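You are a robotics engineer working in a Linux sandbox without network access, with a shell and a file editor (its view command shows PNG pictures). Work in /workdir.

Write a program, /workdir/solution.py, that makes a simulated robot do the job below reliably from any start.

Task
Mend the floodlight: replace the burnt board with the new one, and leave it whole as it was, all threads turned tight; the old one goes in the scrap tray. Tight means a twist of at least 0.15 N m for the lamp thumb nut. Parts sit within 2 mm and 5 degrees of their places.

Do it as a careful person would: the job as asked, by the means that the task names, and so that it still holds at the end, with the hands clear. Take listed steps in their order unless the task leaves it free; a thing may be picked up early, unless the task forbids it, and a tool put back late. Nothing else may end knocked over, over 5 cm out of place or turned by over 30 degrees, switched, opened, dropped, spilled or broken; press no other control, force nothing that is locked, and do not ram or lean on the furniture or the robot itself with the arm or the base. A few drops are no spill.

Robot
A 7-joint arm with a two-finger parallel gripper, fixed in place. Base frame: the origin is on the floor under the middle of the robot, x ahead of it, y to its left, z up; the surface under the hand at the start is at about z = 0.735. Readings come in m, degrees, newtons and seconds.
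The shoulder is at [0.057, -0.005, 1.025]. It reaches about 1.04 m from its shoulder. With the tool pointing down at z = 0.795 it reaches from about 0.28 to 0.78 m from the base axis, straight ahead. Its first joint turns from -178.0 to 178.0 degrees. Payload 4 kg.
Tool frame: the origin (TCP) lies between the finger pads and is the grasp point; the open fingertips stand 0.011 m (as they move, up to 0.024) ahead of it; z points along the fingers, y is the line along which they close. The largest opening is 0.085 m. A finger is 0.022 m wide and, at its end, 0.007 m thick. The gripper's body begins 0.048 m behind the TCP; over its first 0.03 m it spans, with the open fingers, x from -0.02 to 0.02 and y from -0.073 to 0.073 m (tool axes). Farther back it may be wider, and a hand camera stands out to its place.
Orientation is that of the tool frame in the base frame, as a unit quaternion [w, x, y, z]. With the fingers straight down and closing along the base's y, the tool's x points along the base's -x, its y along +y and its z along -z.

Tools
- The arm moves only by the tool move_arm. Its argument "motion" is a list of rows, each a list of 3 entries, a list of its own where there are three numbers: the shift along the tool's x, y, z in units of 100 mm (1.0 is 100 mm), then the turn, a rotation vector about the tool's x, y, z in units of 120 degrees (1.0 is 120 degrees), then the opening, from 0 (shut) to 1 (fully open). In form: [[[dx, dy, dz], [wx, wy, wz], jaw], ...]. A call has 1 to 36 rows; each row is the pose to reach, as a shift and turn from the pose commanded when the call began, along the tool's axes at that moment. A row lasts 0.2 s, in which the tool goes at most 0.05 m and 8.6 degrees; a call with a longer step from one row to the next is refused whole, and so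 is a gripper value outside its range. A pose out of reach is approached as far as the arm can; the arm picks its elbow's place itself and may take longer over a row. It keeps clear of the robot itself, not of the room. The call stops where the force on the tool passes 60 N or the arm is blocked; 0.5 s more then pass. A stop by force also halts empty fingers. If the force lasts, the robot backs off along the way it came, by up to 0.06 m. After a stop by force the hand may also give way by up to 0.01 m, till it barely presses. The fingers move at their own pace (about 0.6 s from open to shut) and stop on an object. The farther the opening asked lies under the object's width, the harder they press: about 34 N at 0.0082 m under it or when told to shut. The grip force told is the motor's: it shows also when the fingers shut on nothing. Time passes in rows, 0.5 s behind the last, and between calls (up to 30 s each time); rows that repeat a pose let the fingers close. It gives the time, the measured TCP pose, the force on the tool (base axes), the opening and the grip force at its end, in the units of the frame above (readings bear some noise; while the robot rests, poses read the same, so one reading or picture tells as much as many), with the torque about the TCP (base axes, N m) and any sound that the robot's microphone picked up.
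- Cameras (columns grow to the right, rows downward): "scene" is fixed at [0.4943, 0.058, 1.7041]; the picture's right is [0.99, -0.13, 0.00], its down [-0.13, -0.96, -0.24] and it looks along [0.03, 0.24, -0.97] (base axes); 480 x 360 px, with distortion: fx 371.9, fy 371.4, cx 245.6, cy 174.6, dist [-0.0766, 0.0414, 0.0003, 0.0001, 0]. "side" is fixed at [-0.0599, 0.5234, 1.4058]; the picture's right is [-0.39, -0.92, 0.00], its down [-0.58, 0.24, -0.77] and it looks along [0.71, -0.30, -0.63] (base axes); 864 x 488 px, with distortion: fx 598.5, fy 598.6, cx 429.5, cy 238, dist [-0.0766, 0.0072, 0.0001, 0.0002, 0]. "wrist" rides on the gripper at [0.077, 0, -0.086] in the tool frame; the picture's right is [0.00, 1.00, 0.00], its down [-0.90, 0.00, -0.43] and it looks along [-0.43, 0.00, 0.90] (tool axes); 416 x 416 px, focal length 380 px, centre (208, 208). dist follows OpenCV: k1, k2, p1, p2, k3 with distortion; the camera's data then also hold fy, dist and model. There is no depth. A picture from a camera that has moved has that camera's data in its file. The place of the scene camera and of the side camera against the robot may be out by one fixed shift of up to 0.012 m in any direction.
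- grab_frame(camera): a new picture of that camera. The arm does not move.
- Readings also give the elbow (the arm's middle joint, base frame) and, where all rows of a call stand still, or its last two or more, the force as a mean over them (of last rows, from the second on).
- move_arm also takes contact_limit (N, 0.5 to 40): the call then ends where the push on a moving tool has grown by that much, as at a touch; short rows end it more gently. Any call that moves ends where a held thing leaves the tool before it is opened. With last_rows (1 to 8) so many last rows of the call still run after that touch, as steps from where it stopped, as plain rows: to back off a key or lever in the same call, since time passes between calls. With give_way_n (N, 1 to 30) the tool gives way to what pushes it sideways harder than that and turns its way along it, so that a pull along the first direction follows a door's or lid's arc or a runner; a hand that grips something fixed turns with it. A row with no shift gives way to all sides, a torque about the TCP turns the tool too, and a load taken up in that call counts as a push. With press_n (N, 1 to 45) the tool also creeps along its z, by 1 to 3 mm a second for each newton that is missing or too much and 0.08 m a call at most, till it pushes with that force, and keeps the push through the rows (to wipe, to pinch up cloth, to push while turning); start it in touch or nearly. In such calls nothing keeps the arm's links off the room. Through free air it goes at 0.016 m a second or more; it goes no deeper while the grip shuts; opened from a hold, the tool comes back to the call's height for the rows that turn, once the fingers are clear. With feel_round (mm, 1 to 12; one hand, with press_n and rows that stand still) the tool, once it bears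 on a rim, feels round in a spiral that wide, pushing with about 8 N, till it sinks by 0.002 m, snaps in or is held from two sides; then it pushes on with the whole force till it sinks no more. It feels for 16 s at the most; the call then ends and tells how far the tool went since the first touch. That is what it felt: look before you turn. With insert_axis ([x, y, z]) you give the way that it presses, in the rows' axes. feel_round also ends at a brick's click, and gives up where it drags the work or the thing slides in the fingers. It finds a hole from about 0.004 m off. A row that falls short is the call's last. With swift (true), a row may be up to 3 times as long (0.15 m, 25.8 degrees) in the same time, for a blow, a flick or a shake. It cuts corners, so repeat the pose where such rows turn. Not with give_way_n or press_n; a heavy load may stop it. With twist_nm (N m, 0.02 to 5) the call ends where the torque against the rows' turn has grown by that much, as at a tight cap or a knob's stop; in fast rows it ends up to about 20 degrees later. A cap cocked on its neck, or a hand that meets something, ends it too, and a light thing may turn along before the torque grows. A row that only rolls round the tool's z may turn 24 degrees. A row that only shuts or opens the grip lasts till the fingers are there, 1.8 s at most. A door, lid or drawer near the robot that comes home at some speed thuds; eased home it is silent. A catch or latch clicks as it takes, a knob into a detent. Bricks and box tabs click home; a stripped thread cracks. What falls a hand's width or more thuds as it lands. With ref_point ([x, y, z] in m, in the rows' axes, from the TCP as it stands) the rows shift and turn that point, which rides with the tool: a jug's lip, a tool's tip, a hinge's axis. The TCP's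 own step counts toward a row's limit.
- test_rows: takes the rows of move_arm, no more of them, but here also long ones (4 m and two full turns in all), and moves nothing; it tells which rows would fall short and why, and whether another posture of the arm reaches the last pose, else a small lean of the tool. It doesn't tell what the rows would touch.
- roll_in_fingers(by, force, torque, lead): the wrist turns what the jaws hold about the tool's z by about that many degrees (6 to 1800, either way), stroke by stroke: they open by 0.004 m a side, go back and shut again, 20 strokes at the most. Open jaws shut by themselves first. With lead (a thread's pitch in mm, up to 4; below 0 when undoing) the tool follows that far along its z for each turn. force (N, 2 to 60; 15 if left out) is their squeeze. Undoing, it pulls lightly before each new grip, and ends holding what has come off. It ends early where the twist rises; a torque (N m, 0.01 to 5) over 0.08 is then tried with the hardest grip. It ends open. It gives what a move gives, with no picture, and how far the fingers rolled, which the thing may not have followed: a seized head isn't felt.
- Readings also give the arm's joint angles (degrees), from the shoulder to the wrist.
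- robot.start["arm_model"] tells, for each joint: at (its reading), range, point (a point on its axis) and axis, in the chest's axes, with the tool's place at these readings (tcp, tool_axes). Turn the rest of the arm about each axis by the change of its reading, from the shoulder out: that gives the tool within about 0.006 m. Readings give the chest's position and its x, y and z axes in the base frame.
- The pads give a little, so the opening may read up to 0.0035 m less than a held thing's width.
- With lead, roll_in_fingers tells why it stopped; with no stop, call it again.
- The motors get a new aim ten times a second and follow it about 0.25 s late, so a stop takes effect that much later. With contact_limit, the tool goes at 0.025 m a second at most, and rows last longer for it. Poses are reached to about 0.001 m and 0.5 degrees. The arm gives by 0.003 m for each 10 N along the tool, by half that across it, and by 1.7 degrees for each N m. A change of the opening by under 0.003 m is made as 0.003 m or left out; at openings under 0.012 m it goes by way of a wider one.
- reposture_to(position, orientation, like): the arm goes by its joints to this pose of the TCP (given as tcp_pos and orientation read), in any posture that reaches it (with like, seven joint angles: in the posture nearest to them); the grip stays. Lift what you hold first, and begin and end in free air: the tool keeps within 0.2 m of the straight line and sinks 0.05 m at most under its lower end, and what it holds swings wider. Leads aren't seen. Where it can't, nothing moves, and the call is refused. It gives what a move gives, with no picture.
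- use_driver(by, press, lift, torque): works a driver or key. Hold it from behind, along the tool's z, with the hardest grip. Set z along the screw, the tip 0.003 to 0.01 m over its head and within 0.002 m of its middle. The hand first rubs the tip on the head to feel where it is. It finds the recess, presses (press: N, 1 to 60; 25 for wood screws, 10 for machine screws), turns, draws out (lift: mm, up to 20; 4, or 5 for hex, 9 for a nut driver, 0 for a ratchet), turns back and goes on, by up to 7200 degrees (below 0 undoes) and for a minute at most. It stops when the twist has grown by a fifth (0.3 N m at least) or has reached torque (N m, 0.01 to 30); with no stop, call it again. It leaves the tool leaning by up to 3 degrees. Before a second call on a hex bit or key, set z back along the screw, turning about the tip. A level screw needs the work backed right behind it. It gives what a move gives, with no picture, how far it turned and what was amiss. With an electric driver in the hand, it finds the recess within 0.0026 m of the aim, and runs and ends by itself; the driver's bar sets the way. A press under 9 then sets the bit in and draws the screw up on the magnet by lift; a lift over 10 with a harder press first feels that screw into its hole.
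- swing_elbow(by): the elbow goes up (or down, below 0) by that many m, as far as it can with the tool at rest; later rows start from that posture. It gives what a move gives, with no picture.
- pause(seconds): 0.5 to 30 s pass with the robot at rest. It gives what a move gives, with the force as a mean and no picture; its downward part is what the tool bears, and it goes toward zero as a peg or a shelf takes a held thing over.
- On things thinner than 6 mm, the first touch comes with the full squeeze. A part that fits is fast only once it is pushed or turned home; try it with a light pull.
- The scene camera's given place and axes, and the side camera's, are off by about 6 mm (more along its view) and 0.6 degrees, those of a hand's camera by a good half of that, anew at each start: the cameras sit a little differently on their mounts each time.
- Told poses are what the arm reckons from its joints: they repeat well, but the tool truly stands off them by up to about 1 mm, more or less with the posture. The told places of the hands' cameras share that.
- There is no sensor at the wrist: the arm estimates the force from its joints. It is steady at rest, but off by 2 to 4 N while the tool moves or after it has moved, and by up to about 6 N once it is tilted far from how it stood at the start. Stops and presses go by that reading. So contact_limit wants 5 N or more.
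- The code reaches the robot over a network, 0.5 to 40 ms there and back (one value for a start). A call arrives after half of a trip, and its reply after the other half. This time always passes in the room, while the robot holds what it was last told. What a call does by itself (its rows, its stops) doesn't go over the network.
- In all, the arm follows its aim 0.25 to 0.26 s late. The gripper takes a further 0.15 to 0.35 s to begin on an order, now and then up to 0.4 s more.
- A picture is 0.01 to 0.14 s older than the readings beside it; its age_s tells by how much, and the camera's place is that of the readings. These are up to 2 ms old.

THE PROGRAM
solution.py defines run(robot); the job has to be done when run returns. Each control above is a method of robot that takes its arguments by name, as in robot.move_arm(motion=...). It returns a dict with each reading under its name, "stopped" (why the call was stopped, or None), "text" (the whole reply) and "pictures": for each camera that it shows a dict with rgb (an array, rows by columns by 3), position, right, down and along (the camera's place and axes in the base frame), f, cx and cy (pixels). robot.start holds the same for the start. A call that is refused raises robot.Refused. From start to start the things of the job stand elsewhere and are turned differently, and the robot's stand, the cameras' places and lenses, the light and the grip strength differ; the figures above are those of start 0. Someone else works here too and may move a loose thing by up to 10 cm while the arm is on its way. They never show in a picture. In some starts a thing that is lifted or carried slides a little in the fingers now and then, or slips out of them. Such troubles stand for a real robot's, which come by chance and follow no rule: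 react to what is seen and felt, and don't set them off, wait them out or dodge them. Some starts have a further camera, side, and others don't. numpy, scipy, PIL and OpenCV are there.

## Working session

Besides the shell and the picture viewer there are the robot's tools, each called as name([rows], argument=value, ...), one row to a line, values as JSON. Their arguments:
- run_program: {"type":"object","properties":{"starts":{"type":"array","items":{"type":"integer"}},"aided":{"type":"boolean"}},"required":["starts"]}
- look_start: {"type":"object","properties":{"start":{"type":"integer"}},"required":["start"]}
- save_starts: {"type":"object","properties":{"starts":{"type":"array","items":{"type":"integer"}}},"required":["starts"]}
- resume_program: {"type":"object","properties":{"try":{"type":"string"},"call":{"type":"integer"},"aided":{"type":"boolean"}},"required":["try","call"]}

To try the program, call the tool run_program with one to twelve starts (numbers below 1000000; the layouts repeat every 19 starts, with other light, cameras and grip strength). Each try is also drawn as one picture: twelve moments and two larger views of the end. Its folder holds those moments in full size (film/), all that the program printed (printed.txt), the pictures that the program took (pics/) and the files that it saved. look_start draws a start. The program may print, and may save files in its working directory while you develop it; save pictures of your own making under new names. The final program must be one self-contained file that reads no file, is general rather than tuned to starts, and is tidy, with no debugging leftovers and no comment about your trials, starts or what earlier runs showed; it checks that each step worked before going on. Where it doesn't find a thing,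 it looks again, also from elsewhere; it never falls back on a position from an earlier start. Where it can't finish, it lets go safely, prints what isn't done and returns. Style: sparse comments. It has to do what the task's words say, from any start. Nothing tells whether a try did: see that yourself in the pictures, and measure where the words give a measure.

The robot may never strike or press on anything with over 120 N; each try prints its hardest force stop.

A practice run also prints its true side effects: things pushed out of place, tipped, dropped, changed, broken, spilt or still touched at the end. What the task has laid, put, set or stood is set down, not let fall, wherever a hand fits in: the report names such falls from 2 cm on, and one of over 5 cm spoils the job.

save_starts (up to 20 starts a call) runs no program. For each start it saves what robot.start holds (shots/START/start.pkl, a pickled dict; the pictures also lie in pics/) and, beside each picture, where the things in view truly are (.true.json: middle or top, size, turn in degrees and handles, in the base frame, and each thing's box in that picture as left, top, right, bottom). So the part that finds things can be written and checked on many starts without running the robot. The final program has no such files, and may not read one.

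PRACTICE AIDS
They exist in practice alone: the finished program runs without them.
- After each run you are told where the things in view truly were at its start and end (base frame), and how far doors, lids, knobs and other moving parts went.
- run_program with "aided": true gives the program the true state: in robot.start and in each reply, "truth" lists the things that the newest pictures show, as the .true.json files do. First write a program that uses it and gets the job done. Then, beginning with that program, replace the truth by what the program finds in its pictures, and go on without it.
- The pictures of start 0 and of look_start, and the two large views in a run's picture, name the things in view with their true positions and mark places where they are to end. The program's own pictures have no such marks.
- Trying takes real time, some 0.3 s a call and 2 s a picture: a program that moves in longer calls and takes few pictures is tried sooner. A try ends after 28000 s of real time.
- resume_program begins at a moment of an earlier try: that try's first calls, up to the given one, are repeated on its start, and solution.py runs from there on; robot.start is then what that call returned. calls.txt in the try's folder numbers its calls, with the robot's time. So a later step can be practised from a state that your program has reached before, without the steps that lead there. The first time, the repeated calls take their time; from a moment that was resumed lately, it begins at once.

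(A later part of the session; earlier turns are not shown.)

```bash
    def find_furniture(self, shape, views, guess):
        """The tray's or the rest's pose, or None."""
        top = self.table + shape.height
        for view in chain(views, self.looks_around(guess)):
            for seen in detect(view, shape, [top], freedom())[:1]:
                if seen.good(0.45, 0.45):
                    return self.arm.handy(seen.pose)
        return None

    def ground(self, pose):
        """What lies under a place: the height that carries a plate, and the height of the floor."""
        for thing, shape, rest, floor in ((self.tray, TRAY, TRAY_FLOOR, TRAY_FLOOR),
                                          (self.rack, RACK, RACK_TOP, RACK_FLOOR)):
            if thing and shape.covers(thing, pose.p):
                return self.table + rest, self.table + floor
        return self.table, self.table

    def is_seated(self, part):
        return norm(part.pose.p - part.seat.p) < 2.5 * MM and part.pose.tilt < 3

    def sight(self, part, view, radius=0.13):
        """Bring the part's pose up to date from this view; False if it doesn't show."""
        shape = part.shape
        heights = [self.table + shape.height + z for z in (0, RACK_TOP)]
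        if not shape.round:
            heights += [part.seat.p[2], self.table + STUD_TOP + shape.height]
        found = [fit(view, shape, part.pose, LOOSE)]
        if not (found[0].good(0.72) and norm(found[0].pose.p - part.pose.p) < 3 * MM):
            found += detect(view, shape, heights, LOOSE, near=part.pose.p, radius=radius, count=3)
        twins = [other.pose for other in self.parts if other is not part and other.shape is shape]
        found = [s for s in found if s.good() and all(gap_xy(s.pose, twin) > 12 * MM for twin in twins)]
        if not found:
            return False
        pose = max(found, key=lambda s: s.merit).pose
        rest, floor = self.ground(pose)
        for z in (part.seat.p[2] if gap_xy(pose, part.seat) < 5 * MM else 0.0,
                  rest + shape.height, floor + shape.height):
            if pose.tilt < (12 if shape.round else 4) and abs(pose.p[2] - z) < 3.5 * MM:
                along_ray = pose.p + (pose.p - view.camera.p) * (z - pose.p[2]) / (pose.p[2] - view.camera.p[2])
                pose = fit(view, shape, level(along_ray, pose.yaw), freedom(), (4, 3, 2)).pose
                break
        part.pose = self.arm.handy(pose)
        return True

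    def locate(self, part):
        """Look for the part where it last was, and then all round."""
        near = self.look_at(part.pose.p, TRAVEL, self.arm.handy(part.pose).yaw)
        if not (self.sight(part, near, 0.2) or any(self.sight(part, view, 1.0) for view in self.looks_around(part.pose))):
            raise Trouble(f"the {part.shape.name} can't be found")

    def map_table(self, views):
        """Mark the bare table round the lamp, on a grid in the lamp's axes."""
        self.grid = np.stack(np.meshgrid(*[np.arange(-0.32, 0.32, 2 * MM)] * 2, [-FRAME_TOP]), -1)[:, :, 0]
        beside_lamp = (np.abs(self.grid[..., :2]) < [0.11, 0.09]).all(-1)
        self.bare = np.zeros(self.grid.shape[:2], np.uint8)
        for view in views:
            uv = view.project(self.lamp.of(self.grid))
            image = sample(view.soft, uv)
            slope = np.hypot(*[cv2.Sobel(np.log(cv2.GaussianBlur(image.mean(2), (0, 0), 1) + 5), cv2.CV_32F, *d) / 8
                               for d in ((1, 0), (0, 1))])
            plain = view.shows(uv) & view.is_colour(image, "grey") & (slope < 0.022)
            plain = cv2.erode(plain.astype(np.uint8), np.ones((3, 3), np.uint8))
            _, regions = cv2.connectedComponents(plain, connectivity=4)
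            counts = np.bincount(regions[beside_lamp])
            self.bare |= np.isin(regions, 1 + np.flatnonzero(counts[1:] > 150))
        self.bare = cv2.dilate(self.bare, np.ones((3, 3), np.uint8))

    def take_table_spot(self, shape):
        """A bare place near the lamp, on the robot's side if it can be, with room for the hand."""
        x, y = self.grid[..., 0], self.grid[..., 1]
        world = self.lamp.of(self.grid)
        distance = norm((world - self.shoulder_line)[..., :2], axis=-1)
        for margin in (28 * MM, 16 * MM):
            half = np.array([shape.length / 2 + margin / 2, shape.width / 2 + margin])
            cells = 2 * (half / (2 * MM)).astype(int) + 1
            free = cv2.erode(self.bare, np.ones(cells[::-1], np.uint8), borderValue=0) > 0
            free &= (np.abs(y) > 80 * MM + shape.width / 2) | (np.abs(x) > 0.19)
            free &= (distance > 0.26) & (distance < 0.68)
            if free.any():
                best = np.unravel_index(np.where(free, np.hypot(x, y) + 0.6 * distance, 9).argmin(), free.shape)
                self.bare[(np.abs(self.grid - self.grid[best])[..., :2] < half).all(-1)] = 0
                return level(world[best] + UP * shape.height, self.lamp.yaw)
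        raise Trouble(f"there is no free place for the {shape.name}")

    @property
    def shoulder_line(self):
        return self.arm.shoulder

    def rack_spots(self, board):
        """Places on the parts rest that leave room for the fingers beside the new board."""
        if self.rack is None:
            return []
        spots = [self.rack @ level((x, 0, 0), 90) for x in np.array([-117, -44, 29]) * MM]
        if self.rack.inv().of(board.p)[0] < 0:
            spots = [self.rack @ level((-x, 0, 0), 90) for x in np.array([-117, -44, 29]) * MM]
        return [self.arm.handy(s) for s in spots
                if gap_xy(s, board) > 70 * MM and self.arm.reaches(downward(s.p + UP * 60 * MM, 0))]


# ---------------------------------------------------------------- the job

STROKE = 288
NUT_OPENING = 34 * MM
NUT_LIGHT_GRIP = 21.5 * MM
TIGHT = 0.3
NUDGES = np.array([(0, 0), (0, 0), (1.2, 0), (-1.2, 0), (0, 1.2), (0, -1.2), (2.2, 0), (-2.2, 0)]) * MM


class Repair(Bench):
    def survey(self):
        self.find_lamp()
        views = self.measure_lamp()
        self.map_table(views)
        seat, plates = self.lamp.at_height(self.table + SINK_TOP), []
        for shape, tips in ((BURNT_BOARD, -3), (SPACER, 1.8), (REFLECTOR, 4), (PANE, 1.8), (FRAME, 1.5)):
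            seat = seat.moved(UP * shape.height)
            plates.append(Part(shape, seat, seat, tips * MM))
        self.burnt, *self.covers = plates
        seats = [self.lamp.nudged([x, 0, NUT.height, 0, 0, 0]) for x in (STUD_OFFSET, -STUD_OFFSET)]
        self.nuts = [Part(NUT, seat, seat, 2 * MM) for seat in seats]
        self.board = Part(NEW_BOARD, self.burnt.seat, self.lamp, self.burnt.tips)
        self.parts = plates + self.nuts + [self.board]

        self.tray = self.find_furniture(TRAY, views, self.lamp)
        if self.tray is None:
            raise Trouble("the scrap tray can't be found")
        if not any(self.sight(self.board, view, 1.0) for view in chain(views[::-1], self.looks_around(self.lamp))):
            raise Trouble("the new board can't be found")
        between = (2 * self.board.pose.p + self.lamp.at_height(self.table).p) / 3
        view = self.look_at(between, OVERVIEW, self.board.pose.yaw)
        self.sight(self.board, view)
        view.hide(self.board.pose.of(NEW_BOARD.corners()))
        self.rack = self.find_furniture(RACK, [view], self.board.pose)

        spacer, reflector, pane, frame = self.covers
        spots = self.rack_spots(self.board.pose)
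        for part in [reflector, pane, spacer, frame] + self.nuts:
            part.spot = spots.pop(0).moved(UP * part.shape.height) if spots else self.take_table_spot(part.shape)

    # ---- picking up and setting down

    def grasp(self, part):
        """The tool pose for gripping a part across its middle."""
        shape, pose = part.shape, part.seat if self.is_seated(part) else part.pose
        tip = fingertip(shape.width)
        tool = pose @ Pose([0, 0, part.tips - shape.height + tip], FINGERS_DOWN)
        tool = self.arm.leaned(tool.moved(UP * 45 * MM), tip).moved(-UP * 45 * MM)
        return self.clear_of_floor(tool, shape, self.ground(pose)[1])

    def clear_of_floor(self, tool, shape, floor):
        half = shape.width / 2 + 4 * MM
        lowest = tool.of(box_corners((-11 * MM, 11 * MM), (-half, half), [fingertip(shape.width)]))[:, 2].min()
        return tool.moved(UP * max(0.0, floor + 0.3 * MM - lowest))

    def pick_up(self, part):
        arm, shape = self.arm, part.shape
        opening = NUT_OPENING if shape.round else shape.width + 8 * MM
        for _ in range(8):
            grasp, expected = self.grasp(part), part.pose
            hover = max(part.pose.p[2] + 15 * MM, self.table + 38 * MM) + fingertip(opening)
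            self.travel(grasp.at_height(hover), opening)
            if not self.sight(part, self.eye.look()):
                self.locate(part)
                continue
            if norm(part.pose.p - expected.p) > 5 * MM:
                continue
            grasp, expected = self.grasp(part), part.pose
            arm.go(grasp.at_height(hover))
            if arm.feel_to(grasp.p[2], 8, 4 * MM) < 1.5 * MM:
                seen = fit(self.eye.look(), shape, part.pose, freedom(z=1, tilt=1))
                if seen.good(0.45, 0.4) and gap_xy(seen.pose, expected) < 3 * MM:
                    arm.grip(0)
                    if arm.holds(shape):
                        return self.lift(part, seen.pose)
                    arm.grip(opening)
            arm.go(arm.aim.at_height(hover))
        raise Trouble(f"the {shape.name} can't be gripped")

    def lift(self, part, pose):
        arm = self.arm
        arm.load = part.shape
        hold = arm.tool.inv() @ pose
        part.hold = hold.moved([0, -hold.p[1], 0])
        if gap_xy(pose, part.seat) < 5 * MM:
            if arm.feel_to(self.table + TRAVEL, 18, 0) > 10 * MM:
                arm.feel_to(arm.aim.p[2] - 60 * MM, 6, 0)
                self.release(part)
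                raise Slipped(f"the {part.shape.name} jams on the studs")
        else:
            arm.go(arm.aim.at_height(self.table + TRAVEL))

    def check_hold(self, part):
        """Measure how the part sits in the fingers; returns the view, with the part masked."""
        view, shape = self.eye.look(), part.shape
        start = view.tool @ part.hold
        if shape.round:
            seen = fit(view, shape, start, freedom(xy=5, z=0.3), (12, 7, 4, 2))
        else:
            spread = np.array([8 * MM, 2 * MM, 3 * MM, *np.radians([3, 8, 3])])
            seen = fit(view, shape, start, spread, (10, 6, 4, 2))
            if not seen.good(0.72):
                tries = [start.nudged([x * MM, 0, z * MM, 0, np.radians(a), 0])
                         for x in (-10, -5, 0, 5, 10) for z in (0, -3) for a in (-21, -14, -7, 0, 7, 14, 21)]
                seen = max([seen] + [fit(view, shape, t, spread, (10, 6, 4, 2)) for t in tries], key=lambda s: s.merit)
        if seen.good(0.45, 0.4):
            part.hold = view.tool.inv() @ seen.pose
        view.hide((view.tool @ part.hold).of(shape.corners(1 * MM)))
        return view

    def release(self, part):
        arm = self.arm
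        arm.load = None
        part.pose = arm.tool @ part.hold
        arm.grip(NUT_OPENING if part.shape.round else part.shape.width + 8 * MM)
        arm.go(arm.aim.at_height(self.table + TRAVEL))

    def set_down(self, part, spot):
        """Lower the held part onto a spot and let go; False if something is in the way."""
        arm, safe = self.arm, self.table + TRAVEL
        goal = self.clear_of_floor(spot @ part.hold.inv(), part.shape, self.ground(spot)[1])
        self.travel(arm.leaned(goal.moved(UP * 35 * MM)))
        if arm.feel_to(goal.p[2] - 5 * MM, 6, 10 * MM) > 11 * MM:
            arm.go(arm.aim.at_height(safe))
            return False
        self.release(part)
        part.pose = spot
        return True

    def park(self, part):
        for _ in range(4):
            self.travel((part.spot @ part.hold.inv()).at_height(self.table + TRAVEL))
            self.check_hold(part)
            if self.set_down(part, part.spot):
                return
            part.spot = self.take_table_spot(part.shape)
        raise Trouble(f"the {part.shape.name} can't be set down")

    def carry(self, part, deliver, arrived, take=None):
        """Take a part and deliver it, again and again till it is seen to have arrived."""
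        for _ in range(6):
            try:
                (take or self.pick_up)(part)
                deliver(part)
            except Slipped as slip:
                print(slip)
                part.pose = level(self.arm.tool.at_height(self.table + part.shape.height).p, self.arm.tool.yaw)
                self.arm.go(self.arm.aim.at_height(max(self.arm.aim.p[2], self.table + TRAVEL)))
            take = None
            if not self.sight(part, self.eye.look()):
                self.locate(part)
            if arrived(part):
                return
        raise Trouble(f"the {part.shape.name} doesn't get to its place")

    def is_parked(self, part):
        x, y, _ = np.abs(self.lamp.inv().of(part.pose.p))
        return part.pose.tilt < 4 and (y > 70 * MM + part.shape.width / 2 or x > 0.14)

    # ---- the old board

    def is_in_tray(self, part):
        inside = all(TRAY.covers(self.tray, corner) for corner in part.pose.of(part.shape.corners()))
        return inside and part.pose.p[2] < self.table + TRAY_FLOOR + part.shape.height + 4 * MM

    def scrap(self, part):
        for _ in range(4):
            spot = self.tray.at_height(self.table + TRAY_FLOOR + part.shape.height)
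            self.travel((spot @ part.hold.inv()).at_height(self.table + TRAVEL))
            seen = fit(self.check_hold(part), TRAY, self.tray, freedom(xy=5, yaw=3))
            if seen.good(0.45, 0.15) and self.set_down(part, spot):
                return
            views = (self.masked(view, part) for view in self.looks_around(self.tray))
            self.tray = self.find_furniture(TRAY, views, self.tray) or self.tray
        raise Trouble("the burnt board can't be laid in the scrap tray")

    def masked(self, view, part):
        view.hide((view.tool @ part.hold).of(part.shape.corners(1 * MM)))
        return view

    # ---- plates onto the studs

    def seat_as_seen(self, part, view):
        """The part's seat, corrected by where this view shows the lamp's foot."""
        seen = fit(view, LAMP_FOOT, self.lamp, freedom(xy=0.7, yaw=0.01), (4, 3, 2))
        if seen.edges > 0.7 and gap_xy(seen.pose, self.lamp) < 2 * MM:
            return part.seat.moved((seen.pose.p - self.lamp.p) * [1, 1, 0])
        return part.seat

    def stack(self, part):
        arm, safe = self.arm, self.table + TRAVEL
        on_tips = self.table + STUD_TOP + part.shape.height - part.seat.p[2]
        for nudge in NUDGES:
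            self.travel((part.seat @ part.hold.inv()).at_height(safe))
            view = self.check_hold(part)
            home = self.seat_as_seen(part, view).nudged([*nudge, 0, 0, 0, 0]) @ part.hold.inv()
            arm.go(home.moved(UP * (on_tips + 5 * MM)))
            if not arm.feel_to(home.p[2] + on_tips - 7 * MM, 6, 10 * MM):
                self.check_hold(part)
                if (arm.tool @ part.hold).tilt < 3.5:
                    home = part.seat @ part.hold.inv()
                    if arm.feel_to(home.p[2] - 3 * MM, 7, 7 * MM) < 7 * MM:
                        return self.release(part)
            arm.feel_to(safe, 18, 0)
        raise Trouble(f"the {part.shape.name} doesn't go over the studs")

    # ---- nuts

    def nut_grasp(self, nut, rise, side):
        z = nut.seat.p[2] - NUT.height + rise + nut.tips + fingertip(NUT.width)
        return downward(nut.seat.at_height(z).p, self.arm.azimuth(nut.seat) + side)

    def nut_rise(self, nut, guess):
        """How far over its seat a nut on the stud is seen to be."""
        view = self.eye.look()
        seen = max((fit(view, NUT, nut.seat.moved(UP * (guess + dz * MM)), freedom(xy=0.15, z=5))
                    for dz in (0, -3, 3)), key=lambda s: s.merit)
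        if not seen.good(0.4, 0.4):
            raise Slipped("the thumb nut isn't on its stud")
        return seen.pose.p[2] - nut.seat.p[2]

    def stroke(self, degrees, jaw, bias, pull=0.0):
        """Grip, turn under a light push or pull, and then tug; returns how far the hand rose."""
        arm = self.arm
        before, start = arm.tool.p[2], arm.aim.moved(UP * bias)
        rows = [(arm.aim, jaw), (start, jaw)] + arm.rolling(start, degrees, jaw)
        if pull:
            rows += [(rows[-1][0].at_height(before + pull), jaw)] * 2
        if not arm.run(rows) or not arm.holds(NUT):
            raise Trouble("the thumb nut can't be turned")
        return arm.tool.p[2] - before

    def swing_back(self, nut, rise, degrees, side):
        """Let go of the nut and turn the open hand back."""
        arm = self.arm
        relaxed = arm.aim.at_height(arm.tool.p[2])
        start = self.nut_grasp(nut, rise, side) @ level((0, 0, 0), -degrees)
        arm.run([(relaxed, arm.jaw), (relaxed, NUT_OPENING), (start, NUT_OPENING)]
                + arm.rolling(start, degrees, NUT_OPENING))

    def over_stud(self, nut, side, jaw=None):
        """Above the stud, with the elbow placed for long strokes."""
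        arm = self.arm
        self.travel(self.nut_grasp(nut, 0, 0).at_height(self.table + TRAVEL), jaw)
        arm.raise_elbow()
        arm.run(arm.rolling(arm.aim, -side, arm.jaw))

    def unscrew(self, nut):
        arm, side = self.arm, -STROKE / 2
        self.over_stud(nut, side, NUT_OPENING)
        rise = max(0.0, self.nut_rise(nut, 0.0))
        if arm.feel_to(self.nut_grasp(nut, rise, side).p[2], 8, 4 * MM) > 2 * MM:
            raise Trouble("the fingers don't get round the thumb nut")
        for _ in range(16):
            hold = arm.tool.inv() @ level(nut.seat.p + UP * rise, arm.tool.yaw)
            gain = self.stroke(-STROKE, 0, 2.5 * MM, 6 * MM)
            if gain > 3.8 * MM:
                arm.load, nut.hold = NUT, Pose([0, 0, hold.p[2]], FINGERS_DOWN)
                return arm.go(arm.aim.at_height(self.table + TRAVEL))
            rise += np.clip(gain, 0, PITCH * STROKE / 360)
            self.swing_back(nut, rise, STROKE, side)
        raise Trouble("the thumb nut doesn't come off")

    def start_thread(self, nut):
        """Set the held nut on the stud and turn it till it can't be pulled off."""
        arm, side = self.arm, STROKE / 2
        landing = nut.seat.p[2] + 6 * MM
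        self.over_stud(nut, side)
        for nudge in NUDGES:
            view = self.check_hold(nut)
            target = level(self.seat_as_seen(nut, view).at_height(landing).p, arm.azimuth(nut.seat) + side)
            home = target.nudged([*nudge, 0, 0, 0, 0]) @ Pose(nut.hold.p, FINGERS_DOWN).inv()
            arm.go(home.moved(UP * 7 * MM))
            arm.feel_to(home.p[2] - 4 * MM, 6, 9 * MM)
            landed = arm.tool.p[2] - home.p[2]
            gain = self.stroke(STROKE, 0, -1.8 * MM, 4 * MM)
            if gain < 1 * MM:
                arm.load = None
                return 6 * MM + landed + gain
            arm.go(arm.aim.at_height(self.table + TRAVEL))
            arm.run(arm.rolling(arm.aim, -STROKE, 0))
        raise Trouble("the thumb nut doesn't catch its thread")

    def screw_on(self, nut):
        arm, side = self.arm, STROKE / 2
        rise = self.start_thread(nut)
        for count in range(14):
            self.swing_back(nut, rise, -STROKE, side)
            before, rise = rise, self.nut_rise(nut, rise)
            self.stroke(STROKE, NUT_LIGHT_GRIP, -0.5 * MM)
            if rise < 0.5 * MM or count and before - rise < -0.5 * MM:
                break
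            rise -= PITCH * STROKE / 360
        rise = max(0.0, rise)
        self.swing_back(nut, rise, -STROKE / 2, 0)
        for torque in [TIGHT] * 2 + [0.75 * TIGHT] * 4:
            if arm.tighten(400, torque):
                break
        else:
            raise Trouble("the thumb nut doesn't get tight")
        nut.pose = nut.seat.moved(UP * self.nut_rise(nut, 0.0))
        arm.go(self.nut_grasp(nut, 0, 0).at_height(self.table + TRAVEL), NUT_OPENING)

    # ---- all in order

    def steps(self):
        yield "find the things", self.survey
        for nut in self.nuts:
            yield "take off a thumb nut", lambda: self.carry(nut, self.park, self.is_parked, self.unscrew)
        for part in self.covers[::-1]:
            yield f"take off the {part.shape.name}", lambda: self.carry(part, self.park, self.is_parked)
        yield "lay the burnt board in the scrap tray", lambda: self.carry(self.burnt, self.scrap, self.is_in_tray)
        for part in [self.board] + self.covers:
            yield f"put on the {part.shape.name}", lambda: self.carry(part, self.stack, self.is_seated)
        for nut in self.nuts:
            yield "screw a thumb nut tight", lambda: self.carry(nut, self.screw_on, self.is_seated)

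    def withdraw(self):
        """Set down what is still held and take the hand away."""
        arm = self.arm
        for part in self.parts:
            if arm.load is part.shape and part.hold:
                self.set_down(part, part.spot or self.take_table_spot(part.shape))
        if arm.load:
            arm.feel_to(self.table, 6, 0)
            arm.load = None
        arm.grip(min(WIDE_OPEN, arm.opening + 10 * MM))
        arm.go(arm.aim.at_height(max(arm.aim.p[2], self.table + TRAVEL)))
        arm.go(arm.pulled_in(arm.aim.at_height(self.table + OVERVIEW)))


def run(robot):
    job = Repair(robot)
    try:
        for name, step in job.steps():
            step()
            print("done:", name)
        print("The floodlight is mended.")
    except (Trouble, robot.Refused) as trouble:
        print(f"Not done, from this step on: {name} ({trouble}).")
    try:
        job.withdraw()
    except (Trouble, robot.Refused) as trouble:
        print(f"The hand may not be clear: {trouble}.")
E
python3 - <<'E'
s=open('/workdir/src/1_geometry.py').read()
s=s.replace("from dataclasses import dataclass\n","from dataclasses import dataclass\nfrom itertools import chain\n").replace("from scipy.spatial","from numpy.linalg import norm\nfrom scipy.spatial").replace("np.linalg.norm","norm")
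s=s.replace('''        return box_corners((-x, x), (-y, y), (-self.height, 0))
''','''        return box_corners((-x, x), (-y, y), (-self.height, 0))

    def covers(self, pose, point):
        x, y, _ = np.abs(pose.inv().of(point))
        return x < self.length / 2 and y < self.width / 2
''')
s=s.replace('''             [STACK_BODY] + NUT_BODIES)
''','''             [STACK_BODY] + NUT_BODIES)
LAMP_FOOT = Shape("floodlight's foot", (154, 72, 80), SCREWS, {"dark": dots((-72, 72), (-12, 0, 12), -76)},
                  [STACK_BODY])

''')
s=s.replace('''NUT_PAIR = Shape("thumb nuts", (124, 24, 14), puck(-50, 14) + puck(50, 14),
                 {"dark": [(x + dx, y, 14) for x, y, _ in NUT_FACE for dx in (-50, 50)]})
''','')
s=s.replace('''{"yellow": dots(ALONG, (-23, 23)), "dark": NUT_PAIR.colours["dark"] / MM},''','''{"yellow": dots(range(-30, 31, 10), (-23, 23)),
              "dark": [(x + dx, y, 14) for x, y, _ in NUT_FACE for dx in (-50, 50)]},''')
open('/workdir/src/1_geometry.py','w').write(s)
s=open('/workdir/src/2_vision.py').read().replace("np.linalg.norm","norm").replace("(b < 0.52 * g)","(b < 0.62 * g)")
open('/workdir/src/2_vision.py','w').write(s)
E
cat > dev/wrap.py <<'E'

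# ======== development logging (not part of the final program)
import pickle as _pickle, time as _time, traceback as _tb, sys as _sys, glob as _glob
np.set_printoptions(suppress=True, linewidth=200)
def _ps(p): return f'{(p.p*1000).round(1)} y{p.yaw:.1f} t{p.tilt:.1f}'
def _fs(s): return f'{_ps(s.pose)} e{s.edges:.2f} c{s.colour:.2f} v{s.share_in_view:.2f}'
def _where():
    names=[f.name for f in _tb.extract_stack() if f.name not in ('<module>','run','call','<lambda>','_where','wrapped','<genexpr>','<listcomp>','_run','carry','steps','look')]
    return '>'.join(names[-3:])
class _Log:
    def __init__(s, robot, replay=None, upto=0):
        s.robot=robot; s.Refused=robot.Refused; s.replay=replay; s.upto=upto; s.n=0; s.views=[]
        s.start=replay[0][2] if replay else robot.start
        s.log=[('start',{},s.start,'')]
    def __getattr__(s,name):
        def call(**kw):
            s.n+=1; w=_where()
            if s.replay and s.n<=s.upto:
                if s.replay[s.n][0]!=name: raise RuntimeError(f'replay diverges at {s.n}: {name} vs {s.replay[s.n][0]} {w}')
                r=s.replay[s.n][2]
            else:
                try: r=getattr(s.robot,name)(**kw)
                except s.Refused as e:
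                    print(s.n,'REFUSED',name,e,kw); s.n-=1; raise
            s.log.append((name,kw,r,w))
            if name=='grab_frame': print(s.n,'PIC',w)
            else:
                ex={k:v for k,v in r.items() if k not in ('stopped','text','time','tcp_pos','orientation','contact_force','wrist_torque','grip_width','finger_force','joint angles','elbow',"joints allow a turn about the tool's z of",'chest position','chest axes','truth','pictures','mean force') and not k.startswith('stopped in')}
                print(s.n,w,f"t{r.get('time')}",(np.array(r['tcp_pos'])*1000).round(1),'F',r['contact_force'],f"w{r['grip_width']*1000:.1f}/{r['finger_force']:.0f}",'j',*[int(j) for j in r['joint angles']],('| '+r['stopped'].replace("the force on the tool changed by as much as was asked; the commanded pose now lies on the row's line, as far along as the tool got",'CONTACT')) if r['stopped'] else '',ex or '')
            if name=='grab_frame' and r.get('truth') is not None:
                s.truth=r['truth']
            return r
        return call
_depth=[0]
def _trace(name,show):
    f=globals()[name]
    def wrapped(*a,**k):
        _depth[0]+=1; t=_time.process_time()
        try: out=f(*a,**k)
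        finally: _depth[0]-=1
        if not _depth[0]: show(a,out,_time.process_time()-t)
        return out
    globals()[name]=wrapped
FITS=[]
_last=[None,0]
def _showfit(a,o,t):
    FITS.append((LOG.n,a[0],a[1],o))
    key=(LOG.n,a[1].name); _last[1]=_last[1]+1 if _last[0]==key else 0; _last[0]=key
    if _last[1]<4: print('      fit',a[1].name,_fs(o))
def _showdet(a,o,t):
    if o: FITS.append((LOG.n,a[0],a[1],o[0]))
    print(f'      detect {a[1].name} {t:.1f}s',' | '.join(_fs(s) for s in o[:2]))
_trace('fit',_showfit); _trace('detect',_showdet)
_trace('calibrate',lambda a,o,t:print('      calibrate',(o[0][:3]*1000).round(2),np.degrees(o[0][3:]).round(2),_ps(o[1]),f'res {o[2]:.2f}'))
_ch=Repair.check_hold
def _check_hold(self,part,*a,**k):
    v=_ch(self,part,*a,**k); h=part.hold
    print('      HOLD',(h.p*1000).round(2),Rotation.from_matrix(h.R@FINGERS_DOWN).as_rotvec(degrees=True).round(1)); return v
Repair.check_hold=_check_hold
_run=run
def run(robot):
    global LOG
    replay=_pickle.load(open(_glob.glob(REPLAY[0])[0],'rb')) if REPLAY else None
    LOG=_Log(robot,replay,REPLAY[1] if REPLAY else 0)
    try: _run(LOG)
    except Exception: _tb.print_exc(file=_sys.stdout)
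    finally:
        if not getattr(robot,'offline',0): _pickle.dump(LOG.log,open('log.pkl','wb'))
E
cat > build.py <<'E'
"""build.py final | dev [extra.py] [RUN CALL]"""
import sys,glob
src=''.join(open(f).read() for f in sorted(glob.glob('/workdir/src/*.py')))
a=sys.argv[1:]
if a[0]=='dev':
    extra=[x for x in a[1:] if x.endswith('.py')]; rest=[x for x in a[1:] if not x.endswith('.py')]
    for e in extra: src+='\n'+open(e).read()
    src+='\nREPLAY=%r\n'%((f'/workdir/runs/{rest[0]}*/log.pkl',int(rest[1])) if rest else None,)+open('/workdir/dev/wrap.py').read()
open('/workdir/solution.py','w').write(src)
E
cat > dev/only_survey.py <<'E'
def _steps(self):
    def s():
        self.find_lamp(); views=self.measure_lamp()
        for x,y in ((0.2,0.0),(0.2,-0.06),(-0.19,0)):
            self.look_at(self.lamp.of([x,y,-FRAME_TOP]),OVERVIEW,self.lamp.yaw)
    yield 'survey',s
Repair.steps=_steps
E
python3 build.py dev dev/only_survey.py; python3 -c "import solution"; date
```

```text
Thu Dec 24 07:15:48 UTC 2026
```

run_program(starts=[0,3,9,17])

```text
start 0: the program ran to its end; ended at 46 s after 28 calls; force stops 0; side effects: none; picture: runs/007_start0/film.png
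truly, at the start (base frame, m): new board middle [0.463, 0.49, 0.749], turned -43.0 degrees; spacer plate middle [0.541, 0.258, 0.78], turned -45.0 degrees; reflector block middle [0.541, 0.258, 0.792], turned -45.0 degrees; cover pane middle [0.541, 0.258, 0.804], turned -45.0 degrees; front frame middle [0.541, 0.258, 0.811], turned -45.0 degrees; lamp thumb nut middle [0.506, 0.293, 0.822], turned -45.0 degrees; lamp thumb nut middle [0.576, 0.223, 0.822], turned -45.0 degrees; burnt board middle [0.541, 0.258, 0.775], turned -45.0 degrees; scrap tray top [0.722, 0.148, 0.739], turned -47.0 degrees
truly, at the end (base frame, m): new board middle [0.463, 0.49, 0.749], turned -43.0 degrees; spacer plate middle [0.541, 0.258, 0.78], turned -45.0 degrees; reflector block middle [0.541, 0.258, 0.792], turned -45.0 degrees; cover pane middle [0.541, 0.258, 0.804], turned -45.0 degrees; front frame middle [0.541, 0.258, 0.811], turned -45.0 degrees; lamp thumb nut middle [0.506, 0.293, 0.822], turned -45.0 degrees; lamp thumb nut middle [0.576, 0.223, 0.822], turned -45.0 degrees; burnt board middle [0.541, 0.258, 0.775], turned -45.0 degrees; scrap tray top [0.722, 0.148, 0.739], turned -47.0 degrees; scrap tray middle [0.722, 0.148, 0.747], turned -47.0 degrees; leaflet middle [0.713, 0.528, 0.868], turned -46.0 degrees; ribbed parts rest middle [0.391, 0.413, 0.741], turned -43.0 degrees
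truly, parts that move: blue shipping box right side turns from 90 (shut) to 0 (open) degrees: 0 at the start, 0 to 0 on the way, 0 at the end; blue shipping box right back ear turns from 90 (shut) to 0 (open) degrees: 0 at the start, 0 to 0 on the way, 0 at the end; blue shipping box right front ear turns from 90 (shut) to 0 (open) degrees: -0 at the start, -0 to -0 on the way, -0 at the end; blue shipping box right lid wing turns from 90 (shut) to 0 (open) degrees: 0 at the start, 0 to 0 on the way, 0 at the end
9 103 85  
2 PIC _run_code>s>find_lamp
      detect floodlight 0.7s [541.1 258.4 812.5] y135.4 t0.0 e0.94 c1.00 v1.00 | [528.6 270.8 815.2] y135.5 t0.0 e0.65 c0.50 v1.00
3 s>measure_lamp>go t13.5 [541.4 258.4 984.8] F [0.2, 1.0, 0.0] w85.1/0 j 5 43 -48 67 31 82 85  
4 PIC _run_code>s>measure_lamp
5 s>measure_lamp>go t16.7 [541.4 258.5 984.9] F [-0.6, 1.6, -0.9] w85.1/0 j 13 38 -27 67 16 78 5  
6 s>measure_lamp>raise_elbow t17.9 [541.4 257.9 985.2] F [-0.7, 2.1, -0.6] w85.1/0 j 18 36 -17 68 10 77 10  {'out of reach, approached as far as the arm can': 'row 1'}
7 PIC _run_code>s>measure_lamp
8 s>measure_lamp>go t21.0 [540.8 258.1 984.8] F [0.2, 0.9, 0.4] w85.1/0 j 30 34 3 69 -2 76 -71  
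9 PIC _run_code>s>measure_lamp
10 s>measure_lamp>go t22.4 [540.9 257.9 869.8] F [0.2, 1.1, 0.6] w85.1/0 j 30 41 3 80 -2 58 -70  
11 PIC _run_code>s>measure_lamp
12 s>measure_lamp>go t25.5 [541.4 258.7 869.8] F [-0.5, 0.6, 0.6] w85.1/0 j 17 43 -18 79 14 60 6  
13 PIC _run_code>s>measure_lamp
14 s>measure_lamp>go t28.7 [541.  258.6 870.3] F [0.5, 0.9, -0.4] w85.1/0 j 6 47 -40 79 32 64 83  
15 PIC _run_code>s>measure_lamp
      calibrate [ 0.31  2.11 -2.99] [ 0.15  0.06 -0.02] [541.1 258.3 815. ] y135.4 t0.0 res 0.26
16 s>measure_lamp>go t30.7 [541.1 257.8 859.4] F [0.2, 1.3, 0.6] w39.7/0 j 6 48 -40 79 32 63 83  
17 s>measure_lamp>feel_to t34.4 [541.1 258.5 837.6] F [-0.1, 1.2, 1.0] w39.7/0 j 6 50 -40 80 34 61 82 | stopped in row 15: CONTACT 
18 s>measure_lamp>feel_to t36.3 [541.2 258.7 837.6] F [0.0, 1.3, 0.8] w39.7/0 j 7 50 -40 80 34 61 82 | stopped in row 7: CONTACT 
19 s>measure_lamp>go t37.2 [540.8 257.9 869.7] F [-0.3, 1.2, 0.9] w39.7/0 j 6 48 -41 79 32 65 83  
      calibrate [ 0.31  2.11 -3.  ] [ 0.15  0.05 -0.02] [541.1 258.3 815. ] y135.4 t0.0 res 0.26
20 look_at>travel>go t39.8 [365.9 430.8 985.4] F [-0.6, 1.3, -0.2] w85.1/0 j 31 39 -43 72 26 78 61  
21 PIC _run_code>s>look_at
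22 look_at>travel>go t40.9 [408.7 472.7 984. ] F [-2.0, 1.7, 1.7] w85.1/0 j 36 46 -40 56 28 85 65  
23 PIC _run_code>s>look_at
24 look_at>travel>go t43.7 [644.1 156.7 984.7] F [0.2, 0.6, 0.5] w85.1/0 j 0 49 -41 51 30 88 104  
25 PIC _run_code>s>look_at
done: survey
The floodlight is mended.
26 _run_code>withdraw>grip t44.4 [644.  156.9 984.8] F [0.2, 0.5, 0.5] w85.1/0 j 0 49 -41 51 30 88 104  
27 _run_code>withdraw>go t45.3 [644.  156.9 984.8] F [0.2, 0.6, 0.5] w85.1/0 j 0 49 -41 51 30 88 104  
28 _run_code>withdraw>go t46.3 [644.  156.9 984.7] F [0.2, 0.5, 0.5] w85.1/0 j 0 49 -41 51 30 88 104

start 3: the program ran to its end; ended at 45 s after 28 calls; force stops 0; side effects: none; picture: runs/007_start3/film.png
truly, at the start (base frame, m): new board middle [0.453, 0.476, 0.749], turned -54.0 degrees; spacer plate middle [0.541, 0.329, 0.78], turned -45.0 degrees; reflector block middle [0.541, 0.329, 0.792], turned -45.0 degrees; cover pane middle [0.541, 0.329, 0.804], turned -45.0 degrees; front frame middle [0.541, 0.329, 0.811], turned -45.0 degrees; lamp thumb nut middle [0.506, 0.364, 0.822], turned -45.0 degrees; lamp thumb nut middle [0.576, 0.293, 0.822], turned -45.0 degrees; burnt board middle [0.541, 0.329, 0.775], turned -45.0 degrees; scrap tray top [0.668, 0.216, 0.739], turned -24.0 degrees; blue shipping box right front ear middle [0.159, 0.554, 0.736], turned to -0.0 degrees (shut 90.0, open 0.0); o-ring tin middle [0.272, 0.541, 0.744], turned -37.0 degrees; blue shipping box inner wall middle [0.04, 0.598, 0.736], turned to -0.0 degrees (shut 90.0, open 0.0); blue shipping box right side middle [0.221, 0.616, 0.736], turned to 0.0 degrees (shut 90.0, open 0.0); blue shipping box wall top middle [0.059, 0.617, 0.736], turned to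 -0.0 degrees (shut 90.0, open 0.0); blue shipping box front wall middle [0.078, 0.637, 0.736], turned to -0.0 degrees (shut 90.0, open 0.0); ribbed parts rest middle [0.368, 0.414, 0.741], turned -54.0 degrees
truly, at the end (base frame, m): new board middle [0.453, 0.476, 0.749], turned -54.0 degrees; spacer plate middle [0.541, 0.329, 0.78], turned -45.0 degrees; reflector block middle [0.541, 0.329, 0.792], turned -45.0 degrees; cover pane middle [0.541, 0.329, 0.804], turned -45.0 degrees; front frame middle [0.541, 0.329, 0.811], turned -45.0 degrees; lamp thumb nut middle [0.506, 0.364, 0.822], turned -45.0 degrees; lamp thumb nut middle [0.576, 0.293, 0.822], turned -45.0 degrees; burnt board middle [0.541, 0.329, 0.775], turned -45.0 degrees; scrap tray top [0.668, 0.216, 0.739], turned -24.0 degrees; scrap tray middle [0.668, 0.216, 0.747], turned -24.0 degrees; leaflet middle [0.806, 0.454, 0.868], turned -42.0 degrees; ribbed parts rest middle [0.368, 0.414, 0.741], turned -54.0 degrees
truly, parts that move: blue shipping box right front ear turns from 90 (shut) to 0 (open) degrees: -0 at the start, -0 to -0 on the way, -0 at the end; blue shipping box inner wall turns from 90 (shut) to 0 (open) degrees: -0 at the start, -0 to -0 on the way, -0 at the end; blue shipping box right side turns from 90 (shut) to 0 (open) degrees: 0 at the start, 0 to 0 on the way, 0 at the end; blue shipping box wall top turns from 90 (shut) to 0 (open) degrees: -0 at the start, -0 to -0 on the way, -0 at the end; blue shipping box front wall turns from 90 (shut) to 0 (open) degrees: -0 at the start, -0 to -0 on the way, -0 at the end; blue shipping box right back ear turns from 90 (shut) to 0 (open) degrees: 0 at the start, 0 to 0 on the way, 0 at the end; blue shipping box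 right lid wing turns from 90 (shut) to 0 (open) degrees: 0 at the start, 0 to 0 on the way, 0 at the end
3 48 -8 93 99  
2 PIC _run_code>s>find_lamp
      detect floodlight 0.7s [536.9 330.6 815.9] y135.2 t0.0 e0.95 c1.00 v1.00 | [548.  319.6 816.3] y135.1 t0.0 e0.69 c0.29 v1.00
3 s>measure_lamp>go t13.2 [537.  331.  985.1] F [0.8, 0.8, 0.2] w85.1/0 j 40 40 12 59 -7 80 105  
4 PIC _run_code>s>measure_lamp
5 s>measure_lamp>go t16.4 [536.8 331.3 985.2] F [0.4, -1.0, 0.4] w85.1/0 j 49 42 32 60 -21 83 23  
6 s>measure_lamp>raise_elbow t17.4 [536.8 331.3 985.2] F [0.6, -1.2, -0.1] w85.1/0 j 47 41 27 60 -17 82 21  {'out of reach, approached as far as the arm can': 'row 1'}
7 PIC _run_code>s>measure_lamp
8 s>measure_lamp>go t20.5 [537.1 330.8 984.8] F [1.3, 0.4, 0.3] w85.1/0 j 55 44 46 60 -30 85 -60  
9 PIC _run_code>s>measure_lamp
10 s>measure_lamp>go t21.8 [536.9 330.8 869.7] F [0.5, -0.1, 0.0] w85.1/0 j 55 50 43 72 -34 70 -56  
11 PIC _run_code>s>measure_lamp
12 s>measure_lamp>go t25.0 [537.  330.6 870.1] F [1.1, -0.7, 0.3] w85.1/0 j 45 46 21 71 -16 65 22  
13 PIC _run_code>s>measure_lamp
14 s>measure_lamp>go t28.1 [536.4 330.6 870. ] F [0.2, 0.7, -0.7] w85.1/0 j 34 45 0 71 0 63 100  
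15 PIC _run_code>s>measure_lamp
      calibrate [-0.21  2.05  1.32] [-0.06  0.32  0.19] [540.1 329.7 815. ] y135.1 t0.0 res 0.26
16 s>measure_lamp>go t30.0 [540.  329.7 859.7] F [0.7, 0.0, 0.1] w40.5/0 j 34 46 0 71 0 62 100  
17 s>measure_lamp>feel_to t33.8 [540.2 329.9 837.3] F [0.3, -0.4, 1.4] w40.5/0 j 33 48 0 72 0 59 100 | stopped in row 16: CONTACT 
18 s>measure_lamp>feel_to t35.6 [540.4 330.1 837.2] F [0.3, 0.4, 1.2] w40.5/0 j 33 48 0 72 0 59 100 | stopped in row 6: CONTACT 
19 s>measure_lamp>go t36.5 [539.8 329.2 869.5] F [0.7, 0.0, 0.3] w40.5/0 j 33 45 -1 70 1 63 100  
      calibrate [-0.2   1.92  1.59] [-0.06  0.32  0.19] [540.1 329.7 814.7] y135.1 t0.0 res 0.27
20 look_at>travel>go t38.9 [366.5 503.1 984.6] F [1.7, 0.1, 0.7] w85.1/0 j 58 41 -1 56 0 81 76  
21 PIC _run_code>s>look_at
22 look_at>travel>go t40.1 [408.8 544.9 983.5] F [0.6, -1.0, 0.2] w85.1/0 j 57 52 0 35 0 92 77  
23 PIC _run_code>s>look_at
24 look_at>travel>go t43.0 [643.  227.2 985.2] F [0.9, 0.9, -0.7] w85.1/0 j 20 47 -1 44 1 87 113  
25 PIC _run_code>s>look_at
done: survey
The floodlight is mended.
26 _run_code>withdraw>grip t43.7 [642.7 227.5 984.8] F [0.8, 0.9, -0.7] w85.1/0 j 20 47 -1 44 1 87 113  
27 _run_code>withdraw>go t44.6 [642.8 227.5 985. ] F [0.8, 0.9, -0.7] w85.1/0 j 20 47 -1 44 1 87 113  
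28 _run_code>withdraw>go t45.5 [642.7 227.5 985. ] F [0.7, 0.9, -0.7] w85.1/0 j 20 47 -1 44 1 87 113

start 9: the program ran to its end; ended at 54 s after 29 calls; force stops 0; side effects: none; picture: runs/007_start9/film.png
truly, at the start (base frame, m): new board middle [0.489, 0.436, 0.749], turned -57.0 degrees; spacer plate middle [0.541, 0.258, 0.78], turned -45.0 degrees; reflector block middle [0.541, 0.258, 0.792], turned -45.0 degrees; cover pane middle [0.541, 0.258, 0.804], turned -45.0 degrees; front frame middle [0.541, 0.258, 0.811], turned -45.0 degrees; lamp thumb nut middle [0.506, 0.293, 0.822], turned -45.0 degrees; lamp thumb nut middle [0.576, 0.223, 0.822], turned -45.0 degrees; burnt board middle [0.541, 0.258, 0.775], turned -45.0 degrees; scrap tray top [0.663, 0.167, 0.739], turned -62.0 degrees
truly, at the end (base frame, m): new board middle [0.489, 0.436, 0.749], turned -57.0 degrees; spacer plate middle [0.541, 0.258, 0.78], turned -45.0 degrees; reflector block middle [0.541, 0.258, 0.792], turned -45.0 degrees; cover pane middle [0.541, 0.258, 0.804], turned -45.0 degrees; front frame middle [0.541, 0.258, 0.811], turned -45.0 degrees; lamp thumb nut middle [0.506, 0.293, 0.822], turned -45.0 degrees; lamp thumb nut middle [0.576, 0.223, 0.822], turned -45.0 degrees; burnt board middle [0.541, 0.258, 0.775], turned -45.0 degrees; scrap tray top [0.663, 0.167, 0.739], turned -62.0 degrees; scrap tray middle [0.663, 0.167, 0.747], turned -62.0 degrees; leaflet middle [0.731, 0.466, 0.868], turned -42.0 degrees; ribbed parts rest middle [0.401, 0.379, 0.741], turned -57.0 degrees
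truly, parts that move: blue shipping box right side turns from 90 (shut) to 0 (open) degrees: 0 at the start, 0 to 0 on the way, 0 at the end; blue shipping box right back ear turns from 90 (shut) to 0 (open) degrees: 0 at the start, 0 to 0 on the way, 0 at the end; blue shipping box right front ear turns from 90 (shut) to 0 (open) degrees: -0 at the start, -0 to -0 on the way, -0 at the end; blue shipping box right lid wing turns from 90 (shut) to 0 (open) degrees: 0 at the start, 0 to 0 on the way, 0 at the end
C _run_code>s>find_lamp
      detect floodlight 0.6s [538.3 255.8 808.4] y134.9 t0.0 e0.96 c1.00 v1.00 | [525.8 268.5 810.9] y134.9 t0.0 e0.65 c0.54 v1.00
4 s>measure_lamp>go t20.9 [538.8 255.3 985.1] F [-2.3, 2.3, -1.9] w85.1/0 j 6 40 -42 68 26 79 88  
5 PIC _run_code>s>measure_lamp
6 s>measure_lamp>go t24.3 [539.1 256.2 985.5] F [-1.3, -0.1, -0.9] w85.1/0 j 16 36 -21 68 13 77 7  
7 s>measure_lamp>raise_elbow t25.4 [538.9 256.  985.5] F [-0.8, -0.3, -1.8] w85.1/0 j 21 35 -11 69 6 76 11  {'out of reach, approached as far as the arm can': 'row 1'}
8 PIC _run_code>s>measure_lamp
9 s>measure_lamp>go t28.6 [539.  255.8 985.3] F [-1.3, 0.6, 0.0] w85.1/0 j 32 34 9 70 -5 75 -68  
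10 PIC _run_code>s>measure_lamp
11 s>measure_lamp>go t29.9 [539.2 255.8 870.2] F [0.3, 0.2, -0.7] w85.1/0 j 32 40 8 80 -6 58 -67  
12 PIC _run_code>s>measure_lamp
13 s>measure_lamp>go t33.1 [539.1 256.2 870.6] F [0.1, 1.9, -3.8] w85.1/0 j 19 41 -14 80 10 59 8  
14 PIC _run_code>s>measure_lamp
15 s>measure_lamp>go t36.2 [538.9 256.3 870.4] F [-0.4, 1.5, -1.3] w85.1/0 j 8 46 -36 79 29 63 85  
16 PIC _run_code>s>measure_lamp
      calibrate [-1.6  -1.76 -4.99] [-1.2   0.02  0.11] [536.3 255.9 815. ] y134.7 t0.0 res 0.85
17 s>measure_lamp>go t38.1 [536.3 256.2 860.3] F [0.0, 0.9, 0.1] w40.5/0 j 8 46 -36 81 29 61 84  
18 s>measure_lamp>feel_to t42.2 [536.9 256.5 837.6] F [0.2, 0.8, -0.6] w40.5/0 j 9 48 -35 82 30 58 83 | stopped in row 17: CONTACT 
19 s>measure_lamp>feel_to t44.1 [537.  256.6 837.6] F [0.2, 0.8, -0.5] w40.5/0 j 9 48 -35 82 30 58 83 | stopped in row 6: CONTACT 
20 s>measure_lamp>go t45.0 [536.5 255.8 870.2] F [-0.7, 1.4, -2.6] w40.5/0 j 8 45 -36 80 28 62 85  
      calibrate [-1.32 -9.92 -5.12] [-3.15 -0.03  0.08] [534.9 257.2 815.1] y134.9 t0.0 res 1.03
21 look_at>travel>go t47.4 [362.3 432.  985.6] F [-1.2, -1.1, -0.9] w84.9/0 j 34 37 -38 72 23 77 62  
22 PIC _run_code>s>look_at
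23 look_at>travel>go t48.6 [404.5 474.3 984.4] F [-1.2, 0.7, -1.8] w84.9/0 j 38 45 -36 57 25 84 65  
24 PIC _run_code>s>look_at
25 look_at>travel>go t51.3 [637.6 154.6 984.6] F [1.1, 0.3, -3.1] w84.9/0 j 0 47 -36 53 25 85 105  
26 PIC _run_code>s>look_at
done: survey
The floodlight is mended.
27 _run_code>withdraw>grip t52.0 [637.4 155.1 984.8] F [1.1, 0.3, -3.0] w84.9/0 j 0 47 -36 53 25 85 105  
28 _run_code>withdraw>go t53.0 [637.4 155.1 984.8] F [1.1, 0.3, -3.1] w84.9/0 j 0 47 -36 53 25 85 105  
29 _run_code>withdraw>go t53.9 [637.4 155.1 984.8] F [1.0, 0.3, -3.1] w84.9/0 j 0 47 -36 53 25 85 105

start 17: the program ran to its end; ended at 49 s after 28 calls; force stops 0; side effects: none; picture: runs/007_start17/film.png
truly, at the start (base frame, m): new board middle [0.465, 0.643, 0.749], turned -35.0 degrees; spacer plate middle [0.541, 0.47, 0.78], turned -45.0 degrees; reflector block middle [0.541, 0.47, 0.792], turned -45.0 degrees; cover pane middle [0.541, 0.47, 0.804], turned -45.0 degrees; front frame middle [0.541, 0.47, 0.811], turned -45.0 degrees; lamp thumb nut middle [0.506, 0.506, 0.822], turned -45.0 degrees; lamp thumb nut middle [0.576, 0.435, 0.822], turned -45.0 degrees; burnt board middle [0.541, 0.47, 0.775], turned -45.0 degrees; scrap tray top [0.689, 0.32, 0.739], turned -98.0 degrees; scrap tray middle [0.689, 0.32, 0.747], turned -98.0 degrees
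truly, at the end (base frame, m): new board middle [0.465, 0.643, 0.749], turned -35.0 degrees; spacer plate middle [0.541, 0.47, 0.78], turned -45.0 degrees; reflector block middle [0.541, 0.47, 0.792], turned -45.0 degrees; cover pane middle [0.541, 0.47, 0.804], turned -45.0 degrees; front frame middle [0.541, 0.47, 0.811], turned -45.0 degrees; lamp thumb nut middle [0.506, 0.506, 0.822], turned -45.0 degrees; lamp thumb nut middle [0.576, 0.435, 0.822], turned -45.0 degrees; burnt board middle [0.541, 0.47, 0.775], turned -45.0 degrees; scrap tray top [0.689, 0.32, 0.739], turned -98.0 degrees; scrap tray middle [0.689, 0.32, 0.747], turned -98.0 degrees; leaflet middle [0.777, 0.68, 0.868], turned -44.0 degrees; ribbed parts rest middle [0.404, 0.557, 0.741], turned -35.0 degrees
truly, parts that move: blue shipping box right side turns from 90 (shut) to 0 (open) degrees: 0 at the start, 0 to 0 on the way, 0 at the end; blue shipping box right back ear turns from 90 (shut) to 0 (open) degrees: 0 at the start, 0 to 0 on the way, 0 at the end; blue shipping box right front ear turns from 90 (shut) to 0 (open) degrees: -0 at the start, -0 to -0 on the way, -0 at the end; blue shipping box right lid wing turns from 90 (shut) to 0 (open) degrees: 0 at the start, 0 to 0 on the way, 0 at the end
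run_code>s>find_lamp
      detect floodlight 0.6s [536.2 468.4 816.1] y134.8 t0.0 e0.96 c1.00 v1.00 | [517.  487.6 816.6] y134.9 t0.0 e0.59 c0.33 v1.00
3 s>measure_lamp>go t13.5 [536.8 467.9 984.4] F [1.2, -0.1, 0.2] w85.1/0 j 39 60 -29 22 25 99 84  
4 PIC _run_code>s>measure_lamp
5 s>measure_lamp>go t16.7 [536.1 468.9 984.9] F [1.0, 0.8, 0.3] w85.1/0 j 41 59 -18 22 15 99 -3  
6 s>measure_lamp>raise_elbow t18.3 [536.1 468.8 984.9] F [1.3, 0.6, 0.2] w85.1/0 j 41 59 -17 22 14 99 -2  {'out of reach, approached as far as the arm can': 'row 1'}
7 PIC _run_code>s>measure_lamp
8 s>measure_lamp>go t21.5 [535.8 468.8 984.8] F [0.8, -0.8, -0.1] w85.1/0 j 43 58 -6 23 5 98 -91  
9 PIC _run_code>s>measure_lamp
10 s>measure_lamp>go t22.9 [536.5 468.5 870.2] F [-0.5, 0.3, 0.5] w85.1/0 j 42 59 -5 42 5 78 -91  
11 PIC _run_code>s>measure_lamp
12 s>measure_lamp>go t26.1 [536.4 468.5 870.3] F [0.6, 1.5, 0.9] w85.1/0 j 37 60 -22 42 20 79 -8  
13 PIC _run_code>s>measure_lamp
14 s>measure_lamp>go t29.3 [536.7 468.8 870.7] F [-0.3, 1.8, -1.4] w85.1/0 j 33 63 -38 41 34 82 76  
15 PIC _run_code>s>measure_lamp
      calibrate [-2.13  4.91  3.41] [-0.3   0.23  0.21] [534.4 470.  815. ] y134.7 t0.0 res 0.43
16 s>measure_lamp>go t31.3 [534.2 469.9 860.2] F [0.3, 0.4, 0.3] w40.3/0 j 33 63 -38 43 34 80 76  
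17 s>measure_lamp>feel_to t35.4 [534.2 470.  837.3] F [1.8, -1.9, 1.0] w40.3/0 j 33 64 -37 44 34 78 75 | stopped in row 17: CONTACT 
18 s>measure_lamp>feel_to t37.2 [534.2 470.  837.3] F [1.6, -1.7, 0.5] w40.3/0 j 33 64 -37 44 34 78 75 | stopped in row 7: CONTACT 
19 s>measure_lamp>go t38.3 [534.5 470.5 870.4] F [-0.2, -0.1, 1.5] w40.3/0 j 33 63 -38 42 33 82 76  
      calibrate [2.55 0.28 1.57] [-0.33  0.34  0.08] [541.4 470.  814.8] y134.9 t0.0 res 0.25
20 look_at>travel>go t41.1 [351.6 608.5 985.3] F [1.3, 0.6, 0.2] w85.1/0 j 59 62 -35 17 31 102 64  
21 PIC _run_code>s>look_at
22 look_at>travel>go t42.1 [367.7 600.3 985.2] F [0.8, 1.1, 0.1] w85.1/0 j 58 62 -35 17 31 102 66  
23 PIC _run_code>s>look_at
24 look_at>travel>go t45.4 [631.  359.8 984.5] F [0.2, -1.2, -1.3] w85.1/0 j 27 62 -36 17 32 102 96  
25 PIC _run_code>s>look_at
done: survey
The floodlight is mended.
26 _run_code>withdraw>grip t47.0 [631.  359.8 984.5] F [0.2, -1.2, -1.3] w85.1/0 j 27 62 -36 17 32 102 96  
27 _run_code>withdraw>go t47.9 [631.  359.8 984.5] F [0.2, -1.2, -1.3] w85.1/0 j 27 62 -36 17 32 102 96  
28 _run_code>withdraw>go t48.9 [631.  359.9 984.5] F [0.2, -1.2, -1.3] w85.1/0 j 27 62 -36 17 32 102 96
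```

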